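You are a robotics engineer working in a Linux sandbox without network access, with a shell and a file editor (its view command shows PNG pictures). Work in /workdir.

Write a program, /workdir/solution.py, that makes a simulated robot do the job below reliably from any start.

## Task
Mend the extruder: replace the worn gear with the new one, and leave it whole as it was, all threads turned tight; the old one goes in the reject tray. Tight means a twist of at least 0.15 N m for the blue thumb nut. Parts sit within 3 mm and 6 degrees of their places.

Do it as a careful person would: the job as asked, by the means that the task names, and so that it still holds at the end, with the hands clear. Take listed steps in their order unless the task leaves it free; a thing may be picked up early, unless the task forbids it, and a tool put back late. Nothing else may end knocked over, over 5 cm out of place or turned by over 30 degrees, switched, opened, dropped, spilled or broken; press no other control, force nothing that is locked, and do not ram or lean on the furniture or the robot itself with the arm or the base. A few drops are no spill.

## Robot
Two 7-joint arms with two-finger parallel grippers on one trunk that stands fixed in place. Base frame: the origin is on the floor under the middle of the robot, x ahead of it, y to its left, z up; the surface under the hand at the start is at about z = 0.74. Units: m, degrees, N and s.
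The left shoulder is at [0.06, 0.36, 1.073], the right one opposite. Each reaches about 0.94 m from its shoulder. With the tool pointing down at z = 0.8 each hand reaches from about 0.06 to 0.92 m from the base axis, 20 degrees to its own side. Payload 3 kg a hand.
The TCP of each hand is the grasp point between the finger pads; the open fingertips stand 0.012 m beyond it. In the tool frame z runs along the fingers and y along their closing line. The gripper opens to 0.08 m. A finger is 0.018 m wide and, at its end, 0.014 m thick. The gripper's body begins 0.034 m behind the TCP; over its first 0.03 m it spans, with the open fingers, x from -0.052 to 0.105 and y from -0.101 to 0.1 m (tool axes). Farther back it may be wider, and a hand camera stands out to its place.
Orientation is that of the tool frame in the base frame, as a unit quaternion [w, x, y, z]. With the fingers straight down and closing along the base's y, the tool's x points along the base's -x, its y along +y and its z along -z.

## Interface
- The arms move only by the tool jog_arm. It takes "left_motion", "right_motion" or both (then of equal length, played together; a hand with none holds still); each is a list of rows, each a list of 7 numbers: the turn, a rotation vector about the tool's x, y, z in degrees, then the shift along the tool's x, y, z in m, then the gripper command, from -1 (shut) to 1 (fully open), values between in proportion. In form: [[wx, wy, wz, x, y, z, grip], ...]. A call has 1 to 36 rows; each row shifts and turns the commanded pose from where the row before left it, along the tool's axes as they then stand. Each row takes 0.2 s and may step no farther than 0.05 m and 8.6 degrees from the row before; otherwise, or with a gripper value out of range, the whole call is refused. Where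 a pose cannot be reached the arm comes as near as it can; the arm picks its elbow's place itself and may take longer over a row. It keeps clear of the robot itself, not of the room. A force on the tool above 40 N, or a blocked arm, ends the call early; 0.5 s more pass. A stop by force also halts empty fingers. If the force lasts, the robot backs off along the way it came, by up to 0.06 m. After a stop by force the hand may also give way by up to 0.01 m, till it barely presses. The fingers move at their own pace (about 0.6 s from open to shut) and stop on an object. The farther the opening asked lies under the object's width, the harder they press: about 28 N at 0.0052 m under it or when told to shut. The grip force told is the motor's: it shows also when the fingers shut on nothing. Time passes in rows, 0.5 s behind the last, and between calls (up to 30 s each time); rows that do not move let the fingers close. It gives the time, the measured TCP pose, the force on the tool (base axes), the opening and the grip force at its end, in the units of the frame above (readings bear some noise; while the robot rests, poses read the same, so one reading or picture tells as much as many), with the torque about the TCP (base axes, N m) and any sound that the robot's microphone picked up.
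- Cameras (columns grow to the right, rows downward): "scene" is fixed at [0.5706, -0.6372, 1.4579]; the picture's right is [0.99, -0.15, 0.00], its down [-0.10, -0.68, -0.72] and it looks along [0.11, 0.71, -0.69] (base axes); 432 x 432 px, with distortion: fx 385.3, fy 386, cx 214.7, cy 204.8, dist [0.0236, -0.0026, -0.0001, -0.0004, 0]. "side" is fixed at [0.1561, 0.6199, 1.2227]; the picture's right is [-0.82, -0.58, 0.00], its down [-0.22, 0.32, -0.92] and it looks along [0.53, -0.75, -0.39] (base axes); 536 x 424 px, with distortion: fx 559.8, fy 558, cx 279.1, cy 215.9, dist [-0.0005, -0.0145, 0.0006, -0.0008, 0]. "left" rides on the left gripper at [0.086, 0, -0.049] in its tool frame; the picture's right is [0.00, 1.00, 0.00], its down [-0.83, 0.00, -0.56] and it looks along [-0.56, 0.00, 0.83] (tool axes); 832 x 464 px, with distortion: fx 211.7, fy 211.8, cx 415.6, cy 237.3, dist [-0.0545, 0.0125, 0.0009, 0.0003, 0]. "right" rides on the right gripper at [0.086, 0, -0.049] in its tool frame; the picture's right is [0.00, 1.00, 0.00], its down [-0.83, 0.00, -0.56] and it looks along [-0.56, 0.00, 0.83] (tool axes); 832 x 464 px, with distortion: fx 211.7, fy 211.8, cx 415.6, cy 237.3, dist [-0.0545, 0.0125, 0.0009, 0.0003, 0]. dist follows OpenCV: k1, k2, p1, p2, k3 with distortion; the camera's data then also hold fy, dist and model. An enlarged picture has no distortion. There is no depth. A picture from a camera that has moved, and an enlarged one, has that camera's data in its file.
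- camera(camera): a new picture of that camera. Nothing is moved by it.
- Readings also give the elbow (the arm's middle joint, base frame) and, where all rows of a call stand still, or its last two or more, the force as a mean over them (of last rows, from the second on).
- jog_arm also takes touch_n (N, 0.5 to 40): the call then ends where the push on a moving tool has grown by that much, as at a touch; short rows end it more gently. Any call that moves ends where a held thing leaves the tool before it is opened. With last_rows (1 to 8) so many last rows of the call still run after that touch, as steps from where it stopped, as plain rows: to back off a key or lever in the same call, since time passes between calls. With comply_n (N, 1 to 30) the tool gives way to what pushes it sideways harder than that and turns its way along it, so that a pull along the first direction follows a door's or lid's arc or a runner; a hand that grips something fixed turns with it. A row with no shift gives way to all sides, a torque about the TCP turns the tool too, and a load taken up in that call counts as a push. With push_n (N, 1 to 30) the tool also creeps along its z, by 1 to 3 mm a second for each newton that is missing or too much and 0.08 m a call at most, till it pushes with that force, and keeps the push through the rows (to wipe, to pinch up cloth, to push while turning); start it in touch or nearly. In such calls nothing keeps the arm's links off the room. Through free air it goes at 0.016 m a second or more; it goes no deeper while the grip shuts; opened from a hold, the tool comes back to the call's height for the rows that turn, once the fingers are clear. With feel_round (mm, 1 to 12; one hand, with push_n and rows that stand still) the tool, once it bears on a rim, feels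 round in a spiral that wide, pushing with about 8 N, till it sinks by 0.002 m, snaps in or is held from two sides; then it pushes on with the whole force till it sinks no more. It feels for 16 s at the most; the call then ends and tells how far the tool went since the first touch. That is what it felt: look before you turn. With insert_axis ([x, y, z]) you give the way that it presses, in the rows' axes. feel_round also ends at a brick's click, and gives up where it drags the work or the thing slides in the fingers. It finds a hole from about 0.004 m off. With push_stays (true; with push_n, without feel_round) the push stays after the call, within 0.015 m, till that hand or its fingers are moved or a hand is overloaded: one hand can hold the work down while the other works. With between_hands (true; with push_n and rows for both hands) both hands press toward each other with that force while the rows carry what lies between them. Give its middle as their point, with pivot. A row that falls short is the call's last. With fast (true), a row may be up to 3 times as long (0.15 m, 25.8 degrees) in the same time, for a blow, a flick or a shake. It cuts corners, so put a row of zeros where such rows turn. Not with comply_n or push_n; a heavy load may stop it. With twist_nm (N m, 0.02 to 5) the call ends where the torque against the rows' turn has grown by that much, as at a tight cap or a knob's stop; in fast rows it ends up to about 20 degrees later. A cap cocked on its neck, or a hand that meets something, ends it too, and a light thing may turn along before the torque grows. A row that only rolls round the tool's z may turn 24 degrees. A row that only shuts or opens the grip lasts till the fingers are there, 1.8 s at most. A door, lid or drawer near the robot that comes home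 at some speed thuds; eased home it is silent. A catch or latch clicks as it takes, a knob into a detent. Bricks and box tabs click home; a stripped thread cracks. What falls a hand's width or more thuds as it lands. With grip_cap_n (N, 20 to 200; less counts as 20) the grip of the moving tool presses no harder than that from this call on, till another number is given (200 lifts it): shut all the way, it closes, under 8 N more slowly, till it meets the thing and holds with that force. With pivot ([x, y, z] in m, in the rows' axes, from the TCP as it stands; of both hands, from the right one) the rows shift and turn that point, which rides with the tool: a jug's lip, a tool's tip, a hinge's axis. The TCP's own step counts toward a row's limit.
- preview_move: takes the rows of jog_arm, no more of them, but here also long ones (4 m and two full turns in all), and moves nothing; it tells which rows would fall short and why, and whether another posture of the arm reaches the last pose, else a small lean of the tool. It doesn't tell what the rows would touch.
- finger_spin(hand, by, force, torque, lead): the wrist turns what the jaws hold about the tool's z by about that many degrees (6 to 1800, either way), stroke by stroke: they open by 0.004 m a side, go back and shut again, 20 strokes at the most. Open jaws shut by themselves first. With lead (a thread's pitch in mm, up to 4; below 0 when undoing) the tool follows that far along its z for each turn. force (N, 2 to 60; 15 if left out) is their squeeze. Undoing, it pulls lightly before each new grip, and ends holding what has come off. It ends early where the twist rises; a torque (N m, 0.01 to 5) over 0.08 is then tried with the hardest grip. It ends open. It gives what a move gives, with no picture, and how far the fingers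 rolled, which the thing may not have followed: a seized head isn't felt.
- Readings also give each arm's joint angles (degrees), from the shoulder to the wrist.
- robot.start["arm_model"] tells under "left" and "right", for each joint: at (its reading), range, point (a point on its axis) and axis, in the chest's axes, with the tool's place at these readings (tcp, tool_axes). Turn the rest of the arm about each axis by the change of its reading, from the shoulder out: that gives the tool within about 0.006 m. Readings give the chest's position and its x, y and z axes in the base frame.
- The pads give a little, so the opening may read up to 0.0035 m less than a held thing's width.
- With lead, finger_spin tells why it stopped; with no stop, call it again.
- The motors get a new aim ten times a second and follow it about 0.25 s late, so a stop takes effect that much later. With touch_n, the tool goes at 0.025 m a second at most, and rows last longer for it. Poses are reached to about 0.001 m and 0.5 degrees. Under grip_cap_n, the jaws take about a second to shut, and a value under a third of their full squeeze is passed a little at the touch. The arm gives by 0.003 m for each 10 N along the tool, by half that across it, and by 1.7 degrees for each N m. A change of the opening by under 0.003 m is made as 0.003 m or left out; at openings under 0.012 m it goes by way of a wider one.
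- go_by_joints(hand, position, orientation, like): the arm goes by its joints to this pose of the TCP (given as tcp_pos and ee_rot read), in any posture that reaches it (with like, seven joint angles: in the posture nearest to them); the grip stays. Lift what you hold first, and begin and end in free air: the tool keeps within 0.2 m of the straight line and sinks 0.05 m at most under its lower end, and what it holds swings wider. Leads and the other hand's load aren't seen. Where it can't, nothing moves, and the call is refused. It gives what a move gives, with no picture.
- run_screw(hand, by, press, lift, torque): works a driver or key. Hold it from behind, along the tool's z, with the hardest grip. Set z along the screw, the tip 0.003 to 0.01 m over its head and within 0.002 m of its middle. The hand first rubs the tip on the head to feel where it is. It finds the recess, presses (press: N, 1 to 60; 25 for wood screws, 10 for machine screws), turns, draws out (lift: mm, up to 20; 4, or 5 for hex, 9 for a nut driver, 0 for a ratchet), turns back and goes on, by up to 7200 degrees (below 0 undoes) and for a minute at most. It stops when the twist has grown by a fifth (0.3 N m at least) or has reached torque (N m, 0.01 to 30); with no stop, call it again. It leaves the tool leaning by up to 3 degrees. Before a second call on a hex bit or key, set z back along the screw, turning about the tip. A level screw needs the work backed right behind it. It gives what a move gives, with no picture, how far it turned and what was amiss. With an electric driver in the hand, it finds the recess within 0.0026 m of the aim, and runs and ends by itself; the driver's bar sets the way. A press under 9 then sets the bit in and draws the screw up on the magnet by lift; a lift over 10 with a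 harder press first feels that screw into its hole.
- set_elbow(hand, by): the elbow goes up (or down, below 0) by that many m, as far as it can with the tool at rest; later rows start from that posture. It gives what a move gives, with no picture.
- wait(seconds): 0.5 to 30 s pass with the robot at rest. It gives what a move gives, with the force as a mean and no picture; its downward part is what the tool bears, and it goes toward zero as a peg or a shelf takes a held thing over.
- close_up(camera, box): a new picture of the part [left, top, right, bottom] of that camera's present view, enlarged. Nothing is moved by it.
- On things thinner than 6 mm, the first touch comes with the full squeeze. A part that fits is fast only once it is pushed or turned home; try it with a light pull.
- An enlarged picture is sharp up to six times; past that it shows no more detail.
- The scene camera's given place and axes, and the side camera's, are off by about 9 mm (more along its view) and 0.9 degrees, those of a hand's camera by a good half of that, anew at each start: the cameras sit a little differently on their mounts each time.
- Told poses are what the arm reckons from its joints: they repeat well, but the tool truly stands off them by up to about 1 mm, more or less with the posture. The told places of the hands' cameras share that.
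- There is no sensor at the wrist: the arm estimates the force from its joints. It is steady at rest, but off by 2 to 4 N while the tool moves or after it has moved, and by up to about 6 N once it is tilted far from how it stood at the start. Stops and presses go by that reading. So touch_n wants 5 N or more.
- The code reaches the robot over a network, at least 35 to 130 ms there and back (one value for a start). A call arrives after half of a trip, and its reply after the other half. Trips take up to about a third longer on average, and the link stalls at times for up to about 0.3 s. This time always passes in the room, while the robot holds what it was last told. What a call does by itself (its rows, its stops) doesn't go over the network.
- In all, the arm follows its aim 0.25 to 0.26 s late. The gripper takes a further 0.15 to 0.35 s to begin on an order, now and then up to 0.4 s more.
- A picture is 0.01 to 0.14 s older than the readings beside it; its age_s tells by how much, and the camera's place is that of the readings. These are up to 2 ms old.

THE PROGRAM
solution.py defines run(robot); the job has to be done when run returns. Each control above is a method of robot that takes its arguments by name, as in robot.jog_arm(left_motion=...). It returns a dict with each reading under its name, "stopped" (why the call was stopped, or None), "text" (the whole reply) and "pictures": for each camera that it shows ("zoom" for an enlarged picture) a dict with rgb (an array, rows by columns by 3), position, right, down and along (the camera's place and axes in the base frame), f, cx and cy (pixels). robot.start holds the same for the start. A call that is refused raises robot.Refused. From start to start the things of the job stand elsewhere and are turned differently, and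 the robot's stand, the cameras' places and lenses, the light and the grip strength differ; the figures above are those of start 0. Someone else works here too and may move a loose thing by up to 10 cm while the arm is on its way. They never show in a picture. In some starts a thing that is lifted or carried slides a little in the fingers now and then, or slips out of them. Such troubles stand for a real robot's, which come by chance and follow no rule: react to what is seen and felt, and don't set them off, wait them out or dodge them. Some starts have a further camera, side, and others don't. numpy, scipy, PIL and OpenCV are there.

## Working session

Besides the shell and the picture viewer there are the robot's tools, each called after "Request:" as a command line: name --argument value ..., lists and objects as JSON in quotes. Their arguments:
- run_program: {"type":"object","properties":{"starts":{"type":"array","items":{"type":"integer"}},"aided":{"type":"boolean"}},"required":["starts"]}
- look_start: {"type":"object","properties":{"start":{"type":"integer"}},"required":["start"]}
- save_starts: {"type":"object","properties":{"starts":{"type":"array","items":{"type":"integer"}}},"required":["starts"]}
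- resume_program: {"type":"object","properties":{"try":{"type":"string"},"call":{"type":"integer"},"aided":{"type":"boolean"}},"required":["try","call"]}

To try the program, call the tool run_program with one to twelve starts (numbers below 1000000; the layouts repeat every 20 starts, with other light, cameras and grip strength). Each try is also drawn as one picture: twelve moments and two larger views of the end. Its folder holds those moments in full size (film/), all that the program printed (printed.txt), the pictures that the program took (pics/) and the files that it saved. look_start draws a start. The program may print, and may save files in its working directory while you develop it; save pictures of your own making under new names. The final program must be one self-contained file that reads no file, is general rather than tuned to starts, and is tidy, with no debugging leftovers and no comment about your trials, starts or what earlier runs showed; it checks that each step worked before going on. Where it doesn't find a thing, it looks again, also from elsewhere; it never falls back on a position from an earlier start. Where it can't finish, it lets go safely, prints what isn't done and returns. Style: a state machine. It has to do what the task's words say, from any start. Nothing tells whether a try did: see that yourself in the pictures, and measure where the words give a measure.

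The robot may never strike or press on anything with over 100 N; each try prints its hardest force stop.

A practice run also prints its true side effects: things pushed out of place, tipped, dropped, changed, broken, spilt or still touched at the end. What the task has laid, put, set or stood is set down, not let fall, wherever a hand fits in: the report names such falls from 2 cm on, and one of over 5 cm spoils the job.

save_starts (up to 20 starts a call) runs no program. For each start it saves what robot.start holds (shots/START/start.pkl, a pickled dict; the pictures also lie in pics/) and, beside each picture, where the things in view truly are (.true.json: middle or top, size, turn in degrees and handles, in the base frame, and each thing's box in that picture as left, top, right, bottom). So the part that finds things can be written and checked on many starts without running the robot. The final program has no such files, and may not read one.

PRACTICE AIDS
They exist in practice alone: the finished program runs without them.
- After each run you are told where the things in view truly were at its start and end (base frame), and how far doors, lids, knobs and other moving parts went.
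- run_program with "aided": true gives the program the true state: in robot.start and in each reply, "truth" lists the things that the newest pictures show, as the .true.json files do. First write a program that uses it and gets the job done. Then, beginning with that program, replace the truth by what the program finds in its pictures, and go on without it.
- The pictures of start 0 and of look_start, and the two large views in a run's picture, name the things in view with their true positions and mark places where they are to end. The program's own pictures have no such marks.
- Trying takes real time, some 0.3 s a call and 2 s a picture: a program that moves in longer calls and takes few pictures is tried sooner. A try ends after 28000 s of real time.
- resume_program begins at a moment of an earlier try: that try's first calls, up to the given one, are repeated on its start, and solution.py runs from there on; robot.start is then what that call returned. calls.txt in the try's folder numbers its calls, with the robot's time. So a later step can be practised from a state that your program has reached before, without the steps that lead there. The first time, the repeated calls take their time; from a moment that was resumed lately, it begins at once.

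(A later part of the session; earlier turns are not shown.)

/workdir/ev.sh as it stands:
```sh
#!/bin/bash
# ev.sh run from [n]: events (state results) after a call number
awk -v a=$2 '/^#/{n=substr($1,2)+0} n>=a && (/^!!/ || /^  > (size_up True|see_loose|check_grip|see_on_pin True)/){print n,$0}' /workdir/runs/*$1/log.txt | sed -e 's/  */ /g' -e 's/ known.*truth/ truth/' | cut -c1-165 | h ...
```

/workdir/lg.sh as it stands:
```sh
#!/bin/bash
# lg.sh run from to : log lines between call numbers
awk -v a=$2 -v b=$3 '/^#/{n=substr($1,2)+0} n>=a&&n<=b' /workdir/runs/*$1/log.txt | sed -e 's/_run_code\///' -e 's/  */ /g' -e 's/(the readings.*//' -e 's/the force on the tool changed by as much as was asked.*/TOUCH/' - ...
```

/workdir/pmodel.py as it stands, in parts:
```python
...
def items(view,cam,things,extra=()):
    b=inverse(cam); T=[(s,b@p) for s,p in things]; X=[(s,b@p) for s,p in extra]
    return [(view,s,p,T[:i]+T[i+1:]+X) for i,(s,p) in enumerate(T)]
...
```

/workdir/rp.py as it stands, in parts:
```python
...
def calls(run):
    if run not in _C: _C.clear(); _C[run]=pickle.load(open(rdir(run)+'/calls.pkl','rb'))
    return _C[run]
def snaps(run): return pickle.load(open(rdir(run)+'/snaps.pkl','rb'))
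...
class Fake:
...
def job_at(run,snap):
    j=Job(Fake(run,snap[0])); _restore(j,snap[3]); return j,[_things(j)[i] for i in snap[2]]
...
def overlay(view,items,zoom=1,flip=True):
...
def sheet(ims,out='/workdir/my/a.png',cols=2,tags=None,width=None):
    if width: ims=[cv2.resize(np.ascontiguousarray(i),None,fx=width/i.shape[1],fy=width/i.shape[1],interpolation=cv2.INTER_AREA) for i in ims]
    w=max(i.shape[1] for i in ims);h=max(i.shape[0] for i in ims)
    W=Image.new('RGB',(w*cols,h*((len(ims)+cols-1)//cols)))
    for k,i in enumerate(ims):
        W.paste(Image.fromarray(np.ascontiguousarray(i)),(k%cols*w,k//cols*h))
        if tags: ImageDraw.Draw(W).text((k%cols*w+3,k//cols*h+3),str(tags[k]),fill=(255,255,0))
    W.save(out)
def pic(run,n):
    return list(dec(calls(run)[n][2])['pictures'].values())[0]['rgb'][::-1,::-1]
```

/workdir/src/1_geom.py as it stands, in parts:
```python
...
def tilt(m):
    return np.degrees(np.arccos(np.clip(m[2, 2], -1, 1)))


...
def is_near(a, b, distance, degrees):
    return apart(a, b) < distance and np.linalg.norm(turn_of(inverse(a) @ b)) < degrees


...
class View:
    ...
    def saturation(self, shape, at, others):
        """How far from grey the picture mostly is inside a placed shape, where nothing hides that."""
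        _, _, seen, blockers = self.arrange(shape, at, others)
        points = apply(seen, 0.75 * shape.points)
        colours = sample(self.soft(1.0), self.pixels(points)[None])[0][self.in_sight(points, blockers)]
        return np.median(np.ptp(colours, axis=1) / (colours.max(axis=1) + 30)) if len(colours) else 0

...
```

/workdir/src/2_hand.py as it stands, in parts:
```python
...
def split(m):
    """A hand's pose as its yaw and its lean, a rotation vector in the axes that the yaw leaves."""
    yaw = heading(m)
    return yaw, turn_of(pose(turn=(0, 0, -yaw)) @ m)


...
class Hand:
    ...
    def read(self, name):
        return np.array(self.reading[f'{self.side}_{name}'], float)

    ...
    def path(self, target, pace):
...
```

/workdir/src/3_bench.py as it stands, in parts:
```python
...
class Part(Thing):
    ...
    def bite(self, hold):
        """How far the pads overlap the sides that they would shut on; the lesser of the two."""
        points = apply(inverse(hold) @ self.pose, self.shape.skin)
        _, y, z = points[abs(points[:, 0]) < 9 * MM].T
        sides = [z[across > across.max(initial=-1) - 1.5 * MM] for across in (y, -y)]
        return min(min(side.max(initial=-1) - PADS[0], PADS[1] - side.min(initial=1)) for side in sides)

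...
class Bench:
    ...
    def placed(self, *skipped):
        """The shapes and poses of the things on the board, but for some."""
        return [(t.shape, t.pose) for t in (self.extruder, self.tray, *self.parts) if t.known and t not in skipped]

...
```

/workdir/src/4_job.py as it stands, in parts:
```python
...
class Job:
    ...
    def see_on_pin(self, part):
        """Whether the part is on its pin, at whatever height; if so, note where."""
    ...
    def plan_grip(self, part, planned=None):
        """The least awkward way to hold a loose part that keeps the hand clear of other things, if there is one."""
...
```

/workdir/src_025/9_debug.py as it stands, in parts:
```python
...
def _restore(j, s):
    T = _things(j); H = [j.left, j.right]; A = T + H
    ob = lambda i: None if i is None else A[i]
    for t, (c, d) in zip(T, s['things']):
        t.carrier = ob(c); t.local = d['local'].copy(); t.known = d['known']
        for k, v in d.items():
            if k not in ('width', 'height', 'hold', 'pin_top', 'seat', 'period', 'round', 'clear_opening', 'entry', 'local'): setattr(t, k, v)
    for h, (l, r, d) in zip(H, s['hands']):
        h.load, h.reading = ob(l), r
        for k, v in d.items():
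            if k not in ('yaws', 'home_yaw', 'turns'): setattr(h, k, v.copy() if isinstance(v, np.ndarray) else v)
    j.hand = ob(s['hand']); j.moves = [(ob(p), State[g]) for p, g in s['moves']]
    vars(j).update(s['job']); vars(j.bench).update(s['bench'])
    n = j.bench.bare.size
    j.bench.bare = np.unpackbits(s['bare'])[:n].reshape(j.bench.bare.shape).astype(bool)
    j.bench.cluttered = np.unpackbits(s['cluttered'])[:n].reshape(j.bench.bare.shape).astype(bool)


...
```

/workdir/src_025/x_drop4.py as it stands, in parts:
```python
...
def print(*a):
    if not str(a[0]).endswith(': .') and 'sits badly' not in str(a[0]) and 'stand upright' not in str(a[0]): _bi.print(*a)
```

```bash
cd /workdir && nproc && cat > w5.py <<'EOF'
# old against new plan_grip on recorded states
from rp import *
import sys, multiprocessing as mp
OLD={}
os.chdir('/tmp/rp'); exec(''.join(open(f).read() for f in sorted(glob.glob(f'/workdir/{sys.argv[1]}/[1-49]_*.py'))),OLD); os.chdir('/workdir')
def one(run):
    out=[]; n=0
    for s in snaps(run):
        if s[1]!='pick_up': continue
        j,_=job_at(run,s); j.failed_holds=[]; p=j.part
        if not p.known: continue
        o=OLD['Job'](Fake(run,s[0])); OLD['_restore'](o,s[3]); o.failed_holds=[]
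        a,b=o.plan_grip(o.part),j.plan_grip(p); n+=1
        if (a is None)!=(b is None) or a is not None and not is_near(a,b,0.0005,1):
            d=lambda h: None if h is None else f"{np.round((h[:3,3]-p.position)*1e3)} {split(h)[0]:.0f} {np.round(split(h)[1][:2])} b{p.bite(h)*1e3:.1f}"
            out.append(f"{run}:{s[0]} {p.name} {np.round((p.position-j.bench.extruder.position)*1e3)} t{tilt(p.pose):.0f} | {d(a)} -> {d(b)}")
    return n,out
runs=[os.path.basename(d) for d in sorted(glob.glob('runs/'+sys.argv[2]))]
with mp.Pool(4) as P: R=P.map(one,runs)
print(sum(r[0] for r in R))
for r in R: 
    for l in r[1]: print(l)
EOF
OMP_NUM_THREADS=1 timeout 560 python3 w5.py src_025 '02[0-3]*' 2>&1 | cut -c1-170 | head -70
```

```text
2
406
020_start13:327 cover [-49. 146.  13.] t28 | [ 0.  0. 14.] -76 [18. -0.] b-0.1 -> [-12.  47.   5.] -76 [ 4. -0.] b3.7
020_start13:506 cover [ 159. -177.   11.] t38 | [ 0.  0. 14.] -89 [18. -0.] b-3.5 -> [-1. 48.  5.] -89 [ -0. -24.] b2.8
020_start13:518 cover [ 160. -177.   11.] t38 | [ 0.  0. 14.] -89 [18. -0.] b-3.8 -> [-0. 48.  5.] -89 [ -0. -24.] b2.3
020_start13:530 cover [ 159. -177.   11.] t38 | [ 0.  0. 14.] -90 [18. -0.] b-4.2 -> None
020_start13:550 cover [ 159. -177.   11.] t38 | [ 0.  0. 14.] -89 [18. -0.] b-3.5 -> [-1. 48.  5.] -89 [ -0. -24.] b2.9
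020_start13:567 cover [ 160. -177.   11.] t38 | [ 0.  0. 14.] -89 [18. -0.] b-3.4 -> [-1. 48.  5.] -89 [ -0. -24.] b3.0
020_start5:177 cover [-50. 163.  11.] t23 | [ 0.  0. 15.] -86 [18. -0.] b0.3 -> [-3. 48.  3.] -86 [0. 0.] b5.3
020_start5:187 cover [-50. 163.  11.] t23 | [ 0.  0. 15.] -86 [18. -0.] b0.3 -> [-3. 48.  3.] -86 [0. 0.] b5.3
020_start5:197 cover [-50. 163.  11.] t23 | [ 0.  0. 15.] -86 [18.  0.] b0.2 -> [-3. 48.  3.] -86 [0. 0.] b5.3
020_start5:207 cover [-50. 163.  11.] t23 | [ 0.  0. 15.] -86 [18. -0.] b0.2 -> [-3. 48.  3.] -86 [0. 0.] b5.3
020_start5:217 cover [-50. 164.  11.] t23 | [ 0.  0. 15.] -86 [18. -0.] b0.3 -> [-4. 48.  3.] -86 [0. 0.] b5.3
020_start5:227 cover [-50. 163.  11.] t23 | [ 0.  0. 15.] -86 [18.  0.] b0.2 -> [-4. 48.  3.] -86 [0. 0.] b5.3
020_start5:237 cover [-50. 164.  11.] t23 | [ 0.  0. 15.] -86 [18. -0.] b0.2 -> [-4. 48.  3.] -86 [0. 0.] b5.3
020_start5:247 cover [-50. 163.  11.] t23 | [ 0.  0. 15.] -86 [18. -0.] b0.3 -> [-4. 48.  3.] -86 [0. 0.] b5.3
020_start5:257 cover [-50. 163.  11.] t23 | [ 0.  0. 15.] -86 [18. -0.] b0.1 -> [-3. 48.  3.] -86 [0. 0.] b5.3
021_start1:45 feed wheel [-32. 290.  15.] t90 | [0. 0. 2.] -90 [ 0. 34.] b13.4 -> [0. 0. 2.] 90 [ -0. -33.] b13.4
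021_start1:73 feed wheel [-32. 290.  15.] t90 | [0. 0. 2.] -90 [-0. 34.] b13.4 -> [0. 0. 2.] 90 [  0. -33.] b13.4
021_start13:228 bearing [-22.  46.  19.] t90 | [-3.  2.  9.] -34 [  0. -33.] b6.4 -> [0. 0. 6.] 106 [-0. 46.] b11.7
021_start13:367 bearing [-21.  47.  20.] t90 | [-3.  2.  9.] -36 [ -0. -33.] b6.4 -> [0. 0. 6.] 104 [ 0. 46.] b11.7
021_start13:474 bearing [-21.  46.  19.] t90 | [-3.  2.  9.] -34 [  0. -33.] b6.4 -> [0. 0. 6.] 106 [ 0. 46.] b11.7
021_start3:305 worn gear [  29. -182.   10.] t90 | [ 1. -4.  4.] -71 [0. 0.] b12.2 -> [ 1. -4.  4.] 109 [0. 0.] b12.2
021_start3:326 worn gear [  30. -183.   10.] t90 | [ 1. -4.  4.] -69 [0. 0.] b12.2 -> [ 1. -4.  4.] 111 [0. 0.] b12.2
021_start9:523 worn gear [ -49. -175.    8.] t90 | [0. 0. 4.] -79 [0. 0.] b12.5 -> [0. 0. 4.] 101 [0. 0.] b12.5
023_start72:299 cover [-47.  38.  12.] t28 | [-0. 48. 13.] -90 [18.  0.] b-0.2 -> [-0. 48.  4.] -90 [4. 0.] b3.5
023_start72:327 cover [-47.  38.  12.] t28 | [-0. 48. 13.] -90 [18.  0.] b-0.2 -> [-0. 48.  4.] -90 [4. 0.] b3.5
023_start72:347 cover [-47.  38.  12.] t28 | [-0. 48. 13.] -90 [18.  0.] b-0.2 -> [-0. 48.  4.] -90 [4. 0.] b3.5
023_start72:370 cover [-47.  38.  12.] t28 | [-0. 48. 13.] -90 [18.  0.] b-0.2 -> [-0. 48.  4.] -90 [4. 0.] b3.5
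023_start72:382 cover [-48.  38.  12.] t28 | [-0. 48. 13.] -90 [18. -0.] b-0.1 -> [-0. 48.  5.] -90 [ 4. -0.] b3.7
023_start72:393 cover [-47.  38.  12.] t28 | [-0. 48. 14.] -90 [18.  0.] b-0.2 -> [-0. 48.  5.] -90 [4. 0.] b3.5
023_start72:404 cover [-47.  37.  12.] t28 | [-0. 48. 14.] -90 [18. -0.] b-0.2 -> [-0. 48.  5.] -90 [ 4. -0.] b3.5
023_start72:415 cover [-48.  37.  13.] t28 | [-0. 48. 14.] -90 [18. -0.] b-0.2 -> [-0. 48.  5.] -90 [ 4. -0.] b3.5
023_start72:426 cover [-48.  37.  12.] t28 | [-0. 48. 14.] -90 [18. -0.] b-0.2 -> [-0. 48.  5.] -90 [ 4. -0.] b3.6
023_start72:437 cover [-47.  38.  12.] t28 | [-0. 48. 14.] -90 [18.  0.] b-0.2 -> [-0. 48.  5.] -90 [4. 0.] b3.6
023_start72:448 cover [-47.  37.  12.] t28 | [-0. 48. 13.] -90 [18. -0.] b-0.1 -> [-0. 48.  5.] -90 [ 4. -0.] b3.6
023_start72:459 cover [-48.  37.  12.] t28 | [-0. 48. 14.] -90 [18. -0.] b-0.2 -> [-0. 48.  5.] -90 [ 4. -0.] b3.6
023_start72:470 cover [-48.  37.  12.] t28 | [-0. 48. 14.] -90 [18. -0.] b-0.2 -> [-0. 48.  5.] -90 [ 4. -0.] b3.6
```

```bash
cd /workdir && sed -i "s/^_SEED, _TIMES, _P = .*/_SEED, _TIMES, _P = 2, {'cover': 2}, {'cover': 1, 'bearing': 0, 'worn gear': 0.5, 'new gear': 0, 'thumb nut': 0, 'feed wheel': 0}/" src/x_drop4.py && sed -i "s/if k not in ('yaws', 'home_yaw', 'turns')/if k not in ('yaws', 'home_yaw', 'middle_yaw', 'turns')/" src/9_debug.py && python3 smoke.py 2>&1 | tail -5; ./build.sh x src/x_drop4.py
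```

```text
bearing -156 (array([-0.  ,  0.31,  0.01]), -120, 46, 'fall -0') 0.4s
bearing 46 (array([-0.03,  0.24,  0.02]), -60, -33, 'fall 5') 0.3s
bearing -66 (array([-0.  ,  0.31,  0.01]), -120, 46, 'fall 4') 0.4s
bearing 102 (array([-0.03,  0.24,  0.02]), -60, -33, 'fall -0') 0.3s
bearing 20 (array([-0.01,  0.28,  0.01]), -60, -20, 'fall 6') 0.2s
1976 solution.py
```

Request:
run_program --starts '[0,1,2,3,4,5,6,7,8,9,11,14]' --aided true

```text
start 0: the program ran to its end; ended at 1419 s after 713 calls; force stops 0; side effects: none; picture: runs/026_start0/film.png
truly, at the start (base frame, m): new gear middle [0.693, 0.276, 0.756], turned 31.0 degrees; extruder cover middle [0.685, 0.0, 0.83], turned -90.0 degrees; blue thumb nut middle [0.685, 0.046, 0.841], turned -90.0 degrees; blue thumb nut middle [0.685, -0.046, 0.841], turned -90.0 degrees; feed wheel middle [0.685, 0.0, 0.848], turned -90.0 degrees; worn gear middle [0.685, 0.0, 0.81], turned -90.0 degrees; scrap top [0.615, -0.24, 0.752], turned -90.0 degrees; reject tray middle [0.615, -0.24, 0.76], turned -90.0 degrees; extruder body middle [0.685, 0.0, 0.799], turned -90.0 degrees; extruder parts board middle [0.685, 0.0, 0.748], turned -90.0 degrees
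truly, at the end (base frame, m): new gear middle [0.685, -0.001, 0.81], turned 118.0 degrees; extruder cover middle [0.685, -0.001, 0.83], turned -91.0 degrees; blue thumb nut middle [0.685, 0.045, 0.841], turned 104.0 degrees; blue thumb nut middle [0.684, -0.047, 0.841], turned 102.0 degrees; feed wheel middle [0.685, -0.001, 0.848], turned -91.0 degrees; worn gear middle [0.616, -0.238, 0.76], turned -90.0 degrees; scrap top [0.615, -0.24, 0.752], turned -90.0 degrees; reject tray middle [0.615, -0.24, 0.76], turned -90.0 degrees
PICK_UP: the left hand met something on its way
PICK_UP: the cover slipped from the fingers
PICK_UP: the cover slipped from the fingers
Done: the new gear is in, the extruder is whole and the worn gear is in the reject tray.

start 1: the program ran to its end; ended at 1348 s after 686 calls; force stops 0; side effects: none; picture: runs/026_start1/film.png
truly, at the start (base frame, m): new gear middle [0.622, 0.253, 0.756], turned 105.0 degrees; extruder cover middle [0.585, 0.05, 0.83], turned -90.0 degrees; blue thumb nut middle [0.585, 0.096, 0.841], turned -90.0 degrees; blue thumb nut middle [0.585, 0.004, 0.841], turned -90.0 degrees; feed wheel middle [0.585, 0.05, 0.848], turned -90.0 degrees; worn gear middle [0.585, 0.05, 0.81], turned -90.0 degrees; scrap top [0.556, -0.089, 0.752], turned -175.0 degrees; reject tray middle [0.556, -0.089, 0.76], turned -175.0 degrees; extruder body middle [0.585, 0.05, 0.799], turned -90.0 degrees; extruder parts board middle [0.585, 0.05, 0.748], turned -90.0 degrees; extruder leaflet middle [0.896, 0.137, 0.873], turned -84.0 degrees
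truly, at the end (base frame, m): new gear middle [0.584, 0.051, 0.81], turned 45.0 degrees; extruder cover middle [0.584, 0.051, 0.83], turned -90.0 degrees; blue thumb nut middle [0.583, 0.097, 0.841], turned 98.0 degrees; blue thumb nut middle [0.584, 0.005, 0.841], turned 103.0 degrees; feed wheel middle [0.584, 0.051, 0.848], turned -90.0 degrees; worn gear middle [0.557, -0.09, 0.76], turned -90.0 degrees; scrap top [0.556, -0.089, 0.752], turned -175.0 degrees
PICK_UP: the cover lies where the hand does not fit
PICK_UP: the cover lies where the hand does not fit
PICK_UP: the cover lies where the hand does not fit
Done: the new gear is in, the extruder is whole and the worn gear is in the reject tray.

start 2: the program ran to its end; ended at 1357 s after 551 calls; force stops 0; side effects: none; picture: runs/026_start2/film.png
truly, at the start (base frame, m): new gear middle [0.645, 0.184, 0.756], turned -171.0 degrees; extruder cover middle [0.635, -0.05, 0.83], turned -90.0 degrees; blue thumb nut middle [0.635, -0.004, 0.841], turned -90.0 degrees; blue thumb nut middle [0.635, -0.096, 0.841], turned -90.0 degrees; feed wheel middle [0.635, -0.05, 0.848], turned -90.0 degrees; worn gear middle [0.635, -0.05, 0.81], turned -90.0 degrees; scrap top [0.565, -0.29, 0.752], turned -90.0 degrees; extruder body middle [0.635, -0.05, 0.799], turned -90.0 degrees; reject tray middle [0.565, -0.29, 0.76], turned -90.0 degrees; extruder parts board middle [0.635, -0.05, 0.748], turned -90.0 degrees
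truly, at the end (base frame, m): new gear middle [0.634, -0.05, 0.81], turned -173.0 degrees; ball bearing middle [0.634, -0.05, 0.821], turned -94.0 degrees; extruder cover middle [0.57, -0.057, 0.752], turned -92.0 degrees; blue thumb nut middle [0.619, 0.114, 0.755], turned -121.0 degrees; blue thumb nut middle [0.535, 0.132, 0.755], turned -152.0 degrees; feed wheel middle [0.637, 0.078, 0.755], turned -90.0 degrees; worn gear middle [0.565, -0.293, 0.76], turned -89.0 degrees; scrap top [0.565, -0.29, 0.752], turned -90.0 degrees; reject tray middle [0.565, -0.29, 0.76], turned -90.0 degrees
PICK_UP: the thumb nut is in the way and is moved first
PICK_UP: the cover slipped from the fingers
FIT: the cover slipped from the fingers
PICK_UP: the cover lies where the hand does not fit
PICK_UP: the cover lies where the hand does not fit
PICK_UP: the cover lies where the hand does not fit
PICK_UP: the cover lies where the hand does not fit
PICK_UP: the cover lies where the hand does not fit
PICK_UP: the cover lies where the hand does not fit
PICK_UP: the cover lies where the hand does not fit
Not done: the cover lies where the hand does not fit. Still to do: fit the cover, fit the thumb nut, fit the thumb nut, fit the feed wheel.

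start 3: the program ran to its end; ended at 791 s after 266 calls; force stops 0; side effects: none; picture: runs/026_start3/film.png
truly, at the start (base frame, m): new gear middle [0.567, 0.199, 0.756], turned -53.0 degrees; extruder cover middle [0.535, 0.0, 0.83], turned -90.0 degrees; blue thumb nut middle [0.535, 0.046, 0.841], turned -90.0 degrees; blue thumb nut middle [0.535, -0.046, 0.841], turned -90.0 degrees; feed wheel middle [0.535, 0.0, 0.848], turned -90.0 degrees; worn gear middle [0.535, 0.0, 0.81], turned -90.0 degrees; scrap top [0.529, -0.136, 0.752], turned -169.0 degrees; reject tray middle [0.529, -0.136, 0.76], turned -169.0 degrees; extruder body middle [0.535, 0.0, 0.799], turned -90.0 degrees; extruder parts board middle [0.535, 0.0, 0.748], turned -90.0 degrees; extruder leaflet middle [0.882, -0.065, 0.873], turned -102.0 degrees
truly, at the end (base frame, m): new gear middle [0.567, 0.199, 0.756], turned -53.0 degrees; ball bearing middle [0.534, 0.001, 0.821], turned -91.0 degrees; extruder cover middle [0.454, -0.001, 0.752], turned -87.0 degrees; blue thumb nut middle [0.506, 0.163, 0.755], turned -119.0 degrees; blue thumb nut middle [0.453, 0.127, 0.755], turned -118.0 degrees; feed wheel middle [0.537, 0.129, 0.755], turned -90.0 degrees; worn gear middle [0.534, 0.001, 0.81], turned -91.0 degrees; scrap top [0.529, -0.136, 0.752], turned -169.0 degrees; reject tray middle [0.529, -0.136, 0.76], turned -169.0 degrees
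PICK_UP: the cover lies where the hand does not fit
PICK_UP: the cover lies where the hand does not fit
PICK_UP: the cover lies where the hand does not fit
PICK_UP: the cover lies where the hand does not fit
PICK_UP: the cover lies where the hand does not fit
PICK_UP: the cover lies where the hand does not fit
PICK_UP: the cover lies where the hand does not fit
PICK_UP: the cover lies where the hand does not fit
PICK_UP: the cover lies where the hand does not fit
Not done: the cover lies where the hand does not fit. Still to do: park the cover, park the bearing, reject the worn gear, fit the new gear, fit the bearing, fit the cover, fit the thumb nut, fit the thumb nut, fit the feed wheel.

start 4: the program ran to its end; ended at 778 s after 262 calls; force stops 0; side effects: none; picture: runs/026_start4/film.png
truly, at the start (base frame, m): new gear middle [0.434, 0.259, 0.756], turned 33.0 degrees; extruder cover middle [0.485, 0.1, 0.83], turned -90.0 degrees; blue thumb nut middle [0.485, 0.146, 0.841], turned -90.0 degrees; blue thumb nut middle [0.485, 0.054, 0.841], turned -90.0 degrees; feed wheel middle [0.485, 0.1, 0.848], turned -90.0 degrees; worn gear middle [0.485, 0.1, 0.81], turned -90.0 degrees; scrap top [0.415, -0.14, 0.752], turned -90.0 degrees; extruder leaflet middle [0.812, 0.062, 0.873], turned -94.0 degrees; extruder body middle [0.485, 0.1, 0.799], turned -90.0 degrees; reject tray middle [0.415, -0.14, 0.76], turned -90.0 degrees; extruder parts board middle [0.485, 0.1, 0.748], turned -90.0 degrees
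truly, at the end (base frame, m): new gear middle [0.434, 0.259, 0.756], turned 34.0 degrees; ball bearing middle [0.484, 0.1, 0.821], turned -90.0 degrees; extruder cover middle [0.417, 0.112, 0.752], turned -90.0 degrees; blue thumb nut middle [0.499, 0.308, 0.755], turned -118.0 degrees; blue thumb nut middle [0.492, 0.273, 0.755], turned -119.0 degrees; feed wheel middle [0.493, 0.231, 0.755], turned -90.0 degrees; worn gear middle [0.484, 0.1, 0.81], turned -90.0 degrees; scrap top [0.415, -0.14, 0.752], turned -90.0 degrees; yellow cloth middle [0.659, -0.531, 0.761], its own corners [[0.602, -0.595, 0.741], [0.577, -0.528, 0.741], [0.732, -0.54, 0.741], [0.708, -0.645, 0.742]], 24% lying open; reject tray middle [0.415, -0.14, 0.76], turned -90.0 degrees; extruder body middle [0.484, 0.101, 0.799], turned -90.0 degrees
PICK_UP: the cover lies where the hand does not fit
PICK_UP: the cover lies where the hand does not fit
PICK_UP: the cover lies where the hand does not fit
PICK_UP: the cover lies where the hand does not fit
PICK_UP: the cover lies where the hand does not fit
PICK_UP: the cover lies where the hand does not fit
PICK_UP: the cover lies where the hand does not fit
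PICK_UP: the cover lies where the hand does not fit
PICK_UP: the cover lies where the hand does not fit
Not done: the cover lies where the hand does not fit. Still to do: park the cover, park the bearing, reject the worn gear, fit the new gear, fit the bearing, fit the cover, fit the thumb nut, fit the thumb nut, fit the feed wheel.

start 5: the program ran to its end; ended at 4585 s after 2132 calls; force stops 0; side effects: ex worn was dropped, not set down; picture: runs/026_start5/film.png
truly, at the start (base frame, m): new gear middle [0.59, 0.284, 0.756], turned 14.0 degrees; extruder cover middle [0.685, 0.1, 0.83], turned -90.0 degrees; blue thumb nut middle [0.685, 0.146, 0.841], turned -90.0 degrees; blue thumb nut middle [0.685, 0.054, 0.841], turned -90.0 degrees; feed wheel middle [0.685, 0.1, 0.848], turned -90.0 degrees; worn gear middle [0.685, 0.1, 0.81], turned -90.0 degrees; scrap top [0.615, -0.14, 0.752], turned -90.0 degrees; reject tray middle [0.615, -0.14, 0.76], turned -90.0 degrees; extruder body middle [0.685, 0.1, 0.799], turned -90.0 degrees; extruder parts board middle [0.685, 0.1, 0.748], turned -90.0 degrees
truly, at the end (base frame, m): new gear middle [0.591, 0.286, 0.756], turned 14.0 degrees; ball bearing middle [0.738, 0.248, 0.751], turned -90.0 degrees; extruder cover middle [0.663, 0.273, 0.766], turned 85.0 degrees; blue thumb nut middle [0.661, 0.265, 0.756], turned -120.0 degrees; blue thumb nut middle [0.602, 0.227, 0.755], turned -112.0 degrees; feed wheel middle [0.776, 0.19, 0.755], turned -74.0 degrees; worn gear middle [1.225, -0.118, 0.749], turned -7.0 degrees; scrap top [0.615, -0.14, 0.752], turned -90.0 degrees
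PICK_UP: the worn gear lies where the hand does not fit
Not done: the thumb nut was not found. Still to do: reject the worn gear, fit the new gear, fit the bearing, fit the cover, fit the thumb nut, fit the thumb nut, fit the feed wheel.

start 6: the program ran to its end; ended at 1792 s after 919 calls; force stops 0; side effects: none; picture: runs/026_start6/film.png
truly, at the start (base frame, m): new gear middle [0.637, 0.267, 0.756], turned 135.0 degrees; extruder cover middle [0.635, 0.05, 0.83], turned -90.0 degrees; blue thumb nut middle [0.635, 0.096, 0.841], turned -90.0 degrees; blue thumb nut middle [0.635, 0.004, 0.841], turned -90.0 degrees; feed wheel middle [0.635, 0.05, 0.848], turned -90.0 degrees; worn gear middle [0.635, 0.05, 0.81], turned -90.0 degrees; scrap top [0.565, -0.19, 0.752], turned -90.0 degrees; reject tray middle [0.565, -0.19, 0.76], turned -90.0 degrees; extruder body middle [0.635, 0.05, 0.799], turned -90.0 degrees; extruder parts board middle [0.635, 0.05, 0.748], turned -90.0 degrees
truly, at the end (base frame, m): new gear middle [0.636, 0.05, 0.81], turned -166.0 degrees; ball bearing middle [0.636, 0.049, 0.821], turned -90.0 degrees; extruder cover middle [0.602, 0.147, 0.762], turned -128.0 degrees; blue thumb nut middle [0.618, 0.215, 0.755], turned -119.0 degrees; blue thumb nut middle [0.551, 0.178, 0.755], turned -114.0 degrees; feed wheel middle [0.635, 0.179, 0.757], turned -89.0 degrees; worn gear middle [0.566, -0.191, 0.761], turned -90.0 degrees; scrap top [0.565, -0.19, 0.752], turned -90.0 degrees; reject tray middle [0.565, -0.19, 0.76], turned -90.0 degrees
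Not done: the feed wheel was not found. Still to do: fit the cover, fit the thumb nut, fit the thumb nut, fit the feed wheel.

start 7: the program ran to its end; ended at 1341 s after 711 calls; force stops 0; side effects: none; picture: runs/026_start7/film.png
truly, at the start (base frame, m): new gear middle [0.579, 0.307, 0.756], turned -80.0 degrees; extruder cover middle [0.685, 0.05, 0.83], turned -90.0 degrees; blue thumb nut middle [0.685, 0.096, 0.841], turned -90.0 degrees; blue thumb nut middle [0.685, 0.004, 0.841], turned -90.0 degrees; feed wheel middle [0.685, 0.05, 0.848], turned -90.0 degrees; worn gear middle [0.685, 0.05, 0.81], turned -90.0 degrees; scrap top [0.615, -0.19, 0.752], turned -90.0 degrees; reject tray middle [0.615, -0.19, 0.76], turned -90.0 degrees; extruder body middle [0.685, 0.05, 0.799], turned -90.0 degrees; extruder parts board middle [0.685, 0.05, 0.748], turned -90.0 degrees
truly, at the end (base frame, m): new gear middle [0.686, 0.052, 0.81], turned -84.0 degrees; extruder cover middle [0.686, 0.052, 0.83], turned -92.0 degrees; blue thumb nut middle [0.687, 0.098, 0.841], turned 100.0 degrees; blue thumb nut middle [0.684, 0.006, 0.841], turned 92.0 degrees; feed wheel middle [0.686, 0.052, 0.848], turned -91.0 degrees; worn gear middle [0.623, -0.182, 0.761], turned 172.0 degrees; scrap top [0.616, -0.19, 0.752], turned -90.0 degrees; reject tray middle [0.616, -0.19, 0.76], turned -90.0 degrees
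Done: the new gear is in, the extruder is whole and the worn gear is in the reject tray.

start 8: the program ran to its end; ended at 856 s after 488 calls; force stops 0; side effects: none; picture: runs/026_start8/film.png
truly, at the start (base frame, m): new gear middle [0.47, 0.343, 0.756], turned 92.0 degrees; extruder cover middle [0.485, 0.1, 0.83], turned -90.0 degrees; blue thumb nut middle [0.485, 0.146, 0.841], turned -90.0 degrees; blue thumb nut middle [0.485, 0.054, 0.841], turned -90.0 degrees; feed wheel middle [0.485, 0.1, 0.848], turned -90.0 degrees; worn gear middle [0.485, 0.1, 0.81], turned -90.0 degrees; scrap top [0.468, -0.035, 0.752], turned -164.0 degrees; reject tray middle [0.468, -0.035, 0.76], turned -164.0 degrees; extruder body middle [0.485, 0.1, 0.799], turned -90.0 degrees; extruder parts board middle [0.485, 0.1, 0.748], turned -90.0 degrees
truly, at the end (base frame, m): new gear middle [0.484, 0.101, 0.81], turned 94.0 degrees; ball bearing middle [0.484, 0.101, 0.821], turned -87.0 degrees; extruder cover middle [0.432, 0.079, 0.759], turned 98.0 degrees; blue thumb nut middle [0.389, 0.175, 0.755], turned -113.0 degrees; blue thumb nut middle [0.498, 0.274, 0.755], turned -110.0 degrees; feed wheel middle [0.486, 0.232, 0.755], turned -95.0 degrees; worn gear middle [0.469, -0.037, 0.76], turned -88.0 degrees; scrap top [0.468, -0.035, 0.752], turned -163.0 degrees; yellow cloth middle [0.659, -0.531, 0.761], its own corners [[0.602, -0.595, 0.741], [0.577, -0.528, 0.741], [0.732, -0.54, 0.741], [0.708, -0.645, 0.742]], 24% lying open; extruder body middle [0.484, 0.101, 0.799], turned -89.0 degrees
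PARK: the feed wheel slipped from the fingers
TAKE_OFF: the fingers did not close on the cover
TAKE_OFF: the fingers did not close on the cover
TAKE_OFF: the fingers did not close on the cover
TAKE_OFF: the fingers did not close on the cover
TAKE_OFF: the fingers did not close on the cover
TAKE_OFF: the fingers did not close on the cover
TAKE_OFF: the fingers did not close on the cover
TAKE_OFF: the fingers did not close on the cover
TAKE_OFF: the fingers did not close on the cover
Not done: the fingers did not close on the cover. Still to do: fit the cover, fit the thumb nut, fit the thumb nut, fit the feed wheel.

start 9: the program ran to its end; ended at 802 s after 265 calls; force stops 0; side effects: none; picture: runs/026_start9/film.png
truly, at the start (base frame, m): new gear middle [0.546, 0.339, 0.756], turned -22.0 degrees; extruder cover middle [0.535, 0.15, 0.83], turned -90.0 degrees; blue thumb nut middle [0.535, 0.196, 0.841], turned -90.0 degrees; blue thumb nut middle [0.535, 0.104, 0.841], turned -90.0 degrees; feed wheel middle [0.535, 0.15, 0.848], turned -90.0 degrees; worn gear middle [0.535, 0.15, 0.81], turned -90.0 degrees; scrap top [0.465, -0.09, 0.752], turned -90.0 degrees; reject tray middle [0.465, -0.09, 0.76], turned -90.0 degrees; extruder body middle [0.535, 0.15, 0.799], turned -90.0 degrees; extruder parts board middle [0.535, 0.15, 0.748], turned -90.0 degrees
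truly, at the end (base frame, m): new gear middle [0.546, 0.339, 0.756], turned -22.0 degrees; ball bearing middle [0.535, 0.151, 0.821], turned -90.0 degrees; extruder cover middle [0.462, 0.17, 0.752], turned -89.0 degrees; blue thumb nut middle [0.485, 0.311, 0.755], turned -119.0 degrees; blue thumb nut middle [0.599, 0.317, 0.755], turned -116.0 degrees; feed wheel middle [0.527, 0.275, 0.755], turned -90.0 degrees; worn gear middle [0.535, 0.151, 0.81], turned -90.0 degrees; scrap top [0.465, -0.09, 0.752], turned -90.0 degrees; extruder body middle [0.535, 0.152, 0.799], turned -91.0 degrees; yellow cloth middle [0.709, -0.481, 0.761], its own corners [[0.652, -0.545, 0.741], [0.627, -0.478, 0.741], [0.782, -0.49, 0.741], [0.758, -0.595, 0.742]], 24% lying open; extruder parts board middle [0.535, 0.15, 0.748], turned -90.0 degrees
PICK_UP: the cover lies where the hand does not fit
PICK_UP: the cover lies where the hand does not fit
PICK_UP: the cover lies where the hand does not fit
PICK_UP: the cover lies where the hand does not fit
PICK_UP: the cover lies where the hand does not fit
PICK_UP: the cover lies where the hand does not fit
PICK_UP: the cover lies where the hand does not fit
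PICK_UP: the cover lies where the hand does not fit
PICK_UP: the cover lies where the hand does not fit
Not done: the cover lies where the hand does not fit. Still to do: park the cover, park the bearing, reject the worn gear, fit the new gear, fit the bearing, fit the cover, fit the thumb nut, fit the thumb nut, fit the feed wheel.

start 11: the program ran to its end; ended at 1505 s after 784 calls; force stops 0; side effects: none; picture: runs/026_start11/film.png
truly, at the start (base frame, m): new gear middle [0.539, 0.295, 0.756], turned -132.0 degrees; extruder cover middle [0.585, 0.1, 0.83], turned -90.0 degrees; blue thumb nut middle [0.585, 0.146, 0.841], turned -90.0 degrees; blue thumb nut middle [0.585, 0.054, 0.841], turned -90.0 degrees; feed wheel middle [0.585, 0.1, 0.848], turned -90.0 degrees; worn gear middle [0.585, 0.1, 0.81], turned -90.0 degrees; scrap top [0.515, -0.14, 0.752], turned -90.0 degrees; reject tray middle [0.515, -0.14, 0.76], turned -90.0 degrees; extruder body middle [0.585, 0.1, 0.799], turned -90.0 degrees; extruder parts board middle [0.585, 0.1, 0.748], turned -90.0 degrees
truly, at the end (base frame, m): new gear middle [0.587, 0.101, 0.81], turned -73.0 degrees; extruder cover middle [0.587, 0.101, 0.83], turned -91.0 degrees; blue thumb nut middle [0.587, 0.147, 0.841], turned 102.0 degrees; blue thumb nut middle [0.585, 0.055, 0.841], turned 105.0 degrees; feed wheel middle [0.586, 0.101, 0.848], turned -91.0 degrees; worn gear middle [0.51, -0.128, 0.76], turned -81.0 degrees; scrap top [0.516, -0.141, 0.752], turned -90.0 degrees; reject tray middle [0.516, -0.141, 0.76], turned -90.0 degrees
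Done: the new gear is in, the extruder is whole and the worn gear is in the reject tray.

start 14: the program ran to its end; ended at 1482 s after 751 calls; force stops 1, the hardest at 40 N; side effects: none; picture: runs/026_start14/film.png
truly, at the start (base frame, m): new gear middle [0.661, 0.264, 0.756], turned -45.0 degrees; extruder cover middle [0.685, 0.0, 0.83], turned -90.0 degrees; blue thumb nut middle [0.685, 0.046, 0.841], turned -90.0 degrees; blue thumb nut middle [0.685, -0.046, 0.841], turned -90.0 degrees; feed wheel middle [0.685, 0.0, 0.848], turned -90.0 degrees; worn gear middle [0.685, 0.0, 0.81], turned -90.0 degrees; scrap top [0.615, -0.24, 0.752], turned -90.0 degrees; reject tray middle [0.615, -0.24, 0.76], turned -90.0 degrees; extruder body middle [0.685, 0.0, 0.799], turned -90.0 degrees; extruder parts board middle [0.685, 0.0, 0.748], turned -90.0 degrees
truly, at the end (base frame, m): new gear middle [0.685, 0.0, 0.81], turned -44.0 degrees; extruder cover middle [0.686, 0.0, 0.83], turned 89.0 degrees; blue thumb nut middle [0.686, 0.046, 0.841], turned 90.0 degrees; blue thumb nut middle [0.684, -0.046, 0.841], turned 90.0 degrees; feed wheel middle [0.685, 0.0, 0.848], turned -91.0 degrees; worn gear middle [0.612, -0.243, 0.76], turned -91.0 degrees; scrap top [0.615, -0.24, 0.752], turned -90.0 degrees; reject tray middle [0.615, -0.24, 0.76], turned -90.0 degrees
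PICK_UP: the left hand does not get to its aim
PICK_UP: the left hand does not get to its aim
PICK_UP: the feed wheel is in the way and is moved first
PICK_UP: the left hand met something on its way
PICK_UP: the left hand does not get to its aim
PICK_UP: the feed wheel is in the way and is moved first
Done: the new gear is in, the extruder is whole and the worn gear is in the reject tray.
```

```bash
cd /workdir && n=$(./ev.sh 026_start8 0 900 | grep "STAGED cover" | tail -1 | cut -d' ' -f1); ./ev.sh 026_start8 $n 6; ./lg.sh 026_start8 $n $((n+14)) 130 | head -50; cat v10.py | cut -c1-200 | head -30
```

```text
360 !! STAGED cover -9 18 [([-51.0, -22.0, 11.0], 16)]
366 > see_on_pin True cover err [51. 21.8 73.1] yaw -88.6/100.0 tilt 0.2/16 at [0.434, 0.079, 0.759] seat [-0.1 -0.4 1.7]
369 > see_on_pin True cover err [51.3 21.4 73.3] yaw -88.6/100.0 tilt 0.1/16 at [0.434, 0.079, 0.759] seat [-0. -0.4 2. ]
374 !! take_off Mishap the fingers did not close on the cover
380 > see_on_pin True cover err [50.8 21.8 73.3] yaw -88.6/100.0 tilt 0.6/16 at [0.434, 0.079, 0.759] seat [-0.1 -0.3 1.8]
388 !! take_off Mishap the fingers did not close on the cover
#360 707s state/grip l [477.1, 119.2, 888.8] y-89.8 j7 -68.1 F [-0.8, 1.0, 0.8] Mz -0.05 op 0.0041 0.1 
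!! STAGED cover -9 18 [([-51.0, -22.0, 11.0], 16)]
== recover cover attempts 1
#361 708s recover/grip l [477.1, 119.2, 888.8] y-89.8 j7 -68.1 F [-0.8, 1.0, 0.8] Mz -0.05 op 0.0162 0.1 
#362 709s recover/rise/go l [477.5, 119.5, 903.4] y-89.8 j7 -65.7 F [-0.4, -0.4, -0.6] Mz -0.19 op 0.0162 0.1 
#363 711s _run_module_as_main/recover r [448.2, -399.0, 1100.7] y90.0 j7 -85.5 F [0.6, -0.6, 1.1] Mz -0.07 op 0.0319 0.1 
== search cover attempts 1
#364 712s look_for/travel/go l [484.6, 100.0, 903.2] y-89.0 j7 -65.3 F [-0.1, -0.6, -0.2] Mz -0.06 op 0.08 0.1 
#365 look_for/find_extruder/look close_up [353, 112, 491, 299]
 sup [0.91]
 > find_extruder None extruder err [0.4 0.8 0.3] yaw -88.7/-90.0 tilt 0.0/0 at [0.485, 0.1, 0.799]
#366 look_for/see_on_pin/look close_up [354, 146, 493, 329]
 sup [0.79]
 sup [0.74]
 > see_on_pin True cover err [51. 21.8 73.1] yaw -88.6/100.0 tilt 0.2/16 at [0.434, 0.079, 0.759] seat [-0.1 -0.4 1.7]
== take_off cover attempts 1
#367 714s take_off/travel/go l [485.8, 100.7, 903.4] y-88.5 j7 -65.0 F [-0.5, -1.0, 0.1] Mz -0.02 op 0.0499 0.2 
#368 take_off/find_extruder/look close_up [351, 112, 490, 299]
 sup [0.76]
 > find_extruder None extruder err [0.7 0.4 0.3] yaw -88.7/-90.0 tilt 0.0/0 at [0.485, 0.1, 0.799]
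#369 take_off/see_on_pin/look close_up [353, 148, 492, 329]
 sup [0.77]
 sup [0.76]
 > see_on_pin True cover err [51.3 21.4 73.3] yaw -88.6/100.0 tilt 0.1/16 at [0.434, 0.079, 0.759] seat [-0. -0.4 2. ]
#370 716s take_off/travel/go l [485.1, 100.8, 887.2] y-88.5 j7 -66.9 F [-0.9, -1.0, -0.5] Mz 0.12 op 0.0499 0.0 
#371 717s close_on/approach/feel l [485.7, 100.0, 874.1] y-88.5 j7 -68.9 F [-0.4, -1.9, 0.6] Mz 0.06 op 0.0499 0.1 
#372 718s close_on/reach/go l [485.4, 100.9, 874.1] y-88.5 j7 -68.9 F [-0.8, -1.7, 0.3] Mz 0.01 op 0.0499 0.0 
#373 720s close_on/approach/feel l [485.1, 100.7, 841.1] y-88.5 j7 -74.2 F [-0.4, 0.1, 1.8] Mz -0.02 op 0.0499 0.1 
#374 721s close_on/close_on/grip l [485.4, 100.7, 841.0] y-88.5 j7 -74.2 F [3.2, -0.1, 1.5] Mz 0.0 op 0.0075 37.1 
!! take_off Mishap the fingers did not close on the cover
== recover cover attempts 2
# locator + colour on all cases
from v7 import *
import sys
for pat in sys.argv[2:]:
  R=[]; k=0
  for run,n,j,part,V,g,t in cases(pat):
    k+=1
    if not t and k%3 and (run,n) not in (('020_start3',398),('020_start13',494)): continue
    if t and np.linalg.norm(np.array(t['centre'])-g)>0.04 and n!=915: continue
    if t and n==915: g=np.array(t['centre'])+[0.002,0.002,-0.004]
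    at,s=j.bench.locate(V,part,g); sat=[v.saturation(part.shape,at,j.bench.placed(part)) for v in V]
    tt=t and (min(t['tilt'],180-t['tilt']) if part.flat else t['tilt'])
    print(run,n,part.name.replace(' ','_'),'T' if t else 'F','%.2f'%s,tt,'%.0f'%tilt(at),'%.1f'%(np.linalg.norm(at[:3,3]-t['centre'])*1e3 if t else 0),'%.2f %.2f'%tuple(sat),file=open(sys.argv[1],'a')
```

```bash
cd /workdir && cat > p1.py <<'EOF'
# replay see_on_pin with overlay: p1.py run:call ...
from rp import *
import sys
ims=[]
for a in sys.argv[1:]:
    run,n=a.split(':'); s=[s for s in snaps(run) if s[0]==int(n)-1 and s[1]=='see_on_pin'][0]
    j,(p,)=job_at(run,s); V=[]
    look=j.hand.look; j.hand.look=lambda *a,**k:(V.append(look(*a,**k)),V[-1])[1]
    r=j.see_on_pin(p); others=j.bench.placed(p)
    print(a,r,np.round((p.local[:3,3]-p.seat[:3,3])*1e3,1),'sat %.2f'%V[0].saturation(p.shape,p.pose,others))
    ims.append(overlay(V[0],[(p.shape,p.pose,others)]))
sheet(ims,width=420,cols=3)
EOF
n=$(grep -B3 "see_on_pin True cover" runs/026_start8/log.txt | grep "^#" | head -1 | cut -d' ' -f1 | tr -d '#'); python3 p1.py 026_start8:366 026_start8:$n
```

```text
026_start8:366 True [-0.1 -0.4  1.7] sat 0.46
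026_start8:171 True [0.4 0.1 0.1] sat 0.03
```

View /workdir/my/a.png

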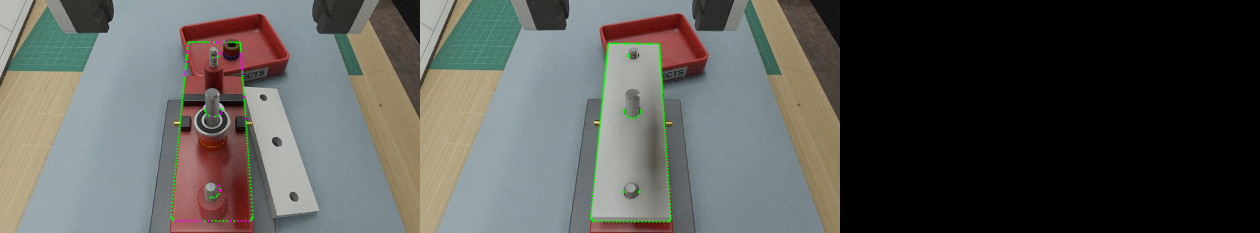

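```bash
cd /workdir && cat > p2.py <<'EOF'
# saturation in all recorded see_on_pin looks
from rp import *
import sys, multiprocessing as mp
def one(run):
    out=[]
    for s in snaps(run):
        if s[1]!='see_on_pin': continue
        j,(p,)=job_at(run,s)
        if p.name not in ('cover','bearing'): continue
        V=[]; look=j.hand.look; j.hand.look=lambda *a,**k:(V.append(look(*a,**k)),V[-1])[1]
        try: r=j.see_on_pin(p)
        except Diverged: continue
        if r: out.append((p.name,round(float(V[0].saturation(p.shape,p.pose,j.bench.placed(p))),3),run,s[0]+1))
    return out
runs=[os.path.basename(d) for d in sorted(glob.glob('runs/'+sys.argv[1])) if os.path.exists(d+'/snaps.pkl')]
with mp.Pool(2) as P: R=sum(P.map(one,runs),[])
for name in ('cover','bearing'):
    A=sorted([r for r in R if r[0]==name],key=lambda r:-r[1]); print(name,len(A),np.percentile([a[1] for a in A],[50,90]),[a[1:] for a in A[:16]])
EOF
OMP_NUM_THREADS=1 timeout 570 python3 p2.py '02*'
```

```text
cover 149 [0.04 0.11] [(0.466, '026_start8', 436), (0.465, '026_start8', 380), (0.464, '026_start8', 449), (0.464, '026_start8', 473), (0.462, '026_start8', 394), (0.461, '026_start8', 366), (0.461, '026_start8', 407), (0.459, '026_start8', 462), (0.457, '026_start8', 369), (0.454, '026_start8', 423), (0.119, '021_start18', 724), (0.116, '023_start72', 156), (0.115, '024_start72', 140), (0.113, '021_start18', 218), (0.113, '021_start18', 455), (0.107, '022_start57', 540)]
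bearing 100 [0.03 0.08] [(0.099, '023_start71', 178), (0.096, '022_start54', 272), (0.096, '022_start62', 174), (0.095, '022_start54', 174), (0.095, '022_start56', 178), (0.095, '023_start71', 280), (0.093, '022_start56', 272), (0.093, '022_start62', 269), (0.088, '023_start72', 179), (0.086, '023_start72', 274), (0.083, '021_start18', 430), (0.08, '021_start18', 242), (0.07, '021_start9', 269), (0.068, '020_start9', 271), (0.068, '021_start9', 605), (0.066, '020_start9', 422)]
```

```bash
cd /workdir && cat > p3.py <<'EOF'
# colour of the cover in the left camera, per start
from rp import *
seen={}
for d in sorted(glob.glob('runs/0[12]*')):
    st=int(d.split('start')[1])
    if st in seen or not os.path.exists(d+'/calls.pkl'): continue
    ns=[int(l.split()[0][1:]) for l in open(d+'/log.txt') if l[0]=='#' and 'take_off/see_on_pin' in l]
    if len(ns)<4: continue
    im=pic(os.path.basename(d),ns[3]).astype(float); h,w,_=im.shape
    c=np.median(im[int(.55*h):int(.65*h),int(.47*w):int(.53*w)].reshape(-1,3),axis=0)
    seen[st]=(np.ptp(c)/(c.max()+30),c)
S=sorted(seen.items(),key=lambda kv:-kv[1][0]); print(len(S))
print([(k,round(v[0],3),v[1].astype(int).tolist()) for k,v in S[:14]]); print(np.percentile([v[0] for k,v in S],[10,50,75,90]))
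EOF
python3 p3.py
```

```text
64
[(18, np.float64(0.149), [138, 129, 113]), (12, np.float64(0.14), [127, 119, 105]), (72, np.float64(0.132), [160, 151, 135]), (57, np.float64(0.111), [141, 131, 122]), (3, np.float64(0.102), [136, 127, 119]), (59, np.float64(0.099), [121, 117, 106]), (25, np.float64(0.082), [165, 161, 149]), (7, np.float64(0.081), [161, 158, 146]), (2, np.float64(0.079), [135, 132, 122]), (75, np.float64(0.076), [128, 125, 116]), (20, np.float64(0.072), [137, 132, 125]), (58, np.float64(0.065), [108, 104, 99]), (63, np.float64(0.065), [109, 108, 100]), (39, np.float64(0.064), [172, 168, 159])]
[0.01 0.03 0.06 0.08]
```

```bash
cd /workdir && cat >> p3.py <<'EOF'
C=np.array([v[1] for k,v in S]); r=C/C[:,1:2]
print('R/G',np.percentile(r[:,0],[0,5,50,95,100]).round(3),'B/G',np.percentile(r[:,2],[0,5,50,95,100]).round(3))
for ref in ((1,1,1),(1.03,1,0.96),(1.03,1,0.95),(1.02,1,0.96)):
    D=C/ref; s=np.ptp(D,axis=1)/(D.max(1)+30); print(ref,np.sort(s)[-6:].round(3))
EOF
python3 p3.py | tail -5
```

```text
R/G [0.93 0.96 1.   1.07 1.08] B/G [0.88 0.91 0.97 1.02 1.04]
(1, 1, 1) [0.1  0.1  0.11 0.13 0.14 0.15]
(1.03, 1, 0.96) [0.09 0.1  0.11 0.11 0.12 0.12]
(1.03, 1, 0.95) [0.09 0.09 0.12 0.12 0.12 0.12]
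(1.02, 1, 0.96) [0.1  0.1  0.1  0.11 0.11 0.11]
```

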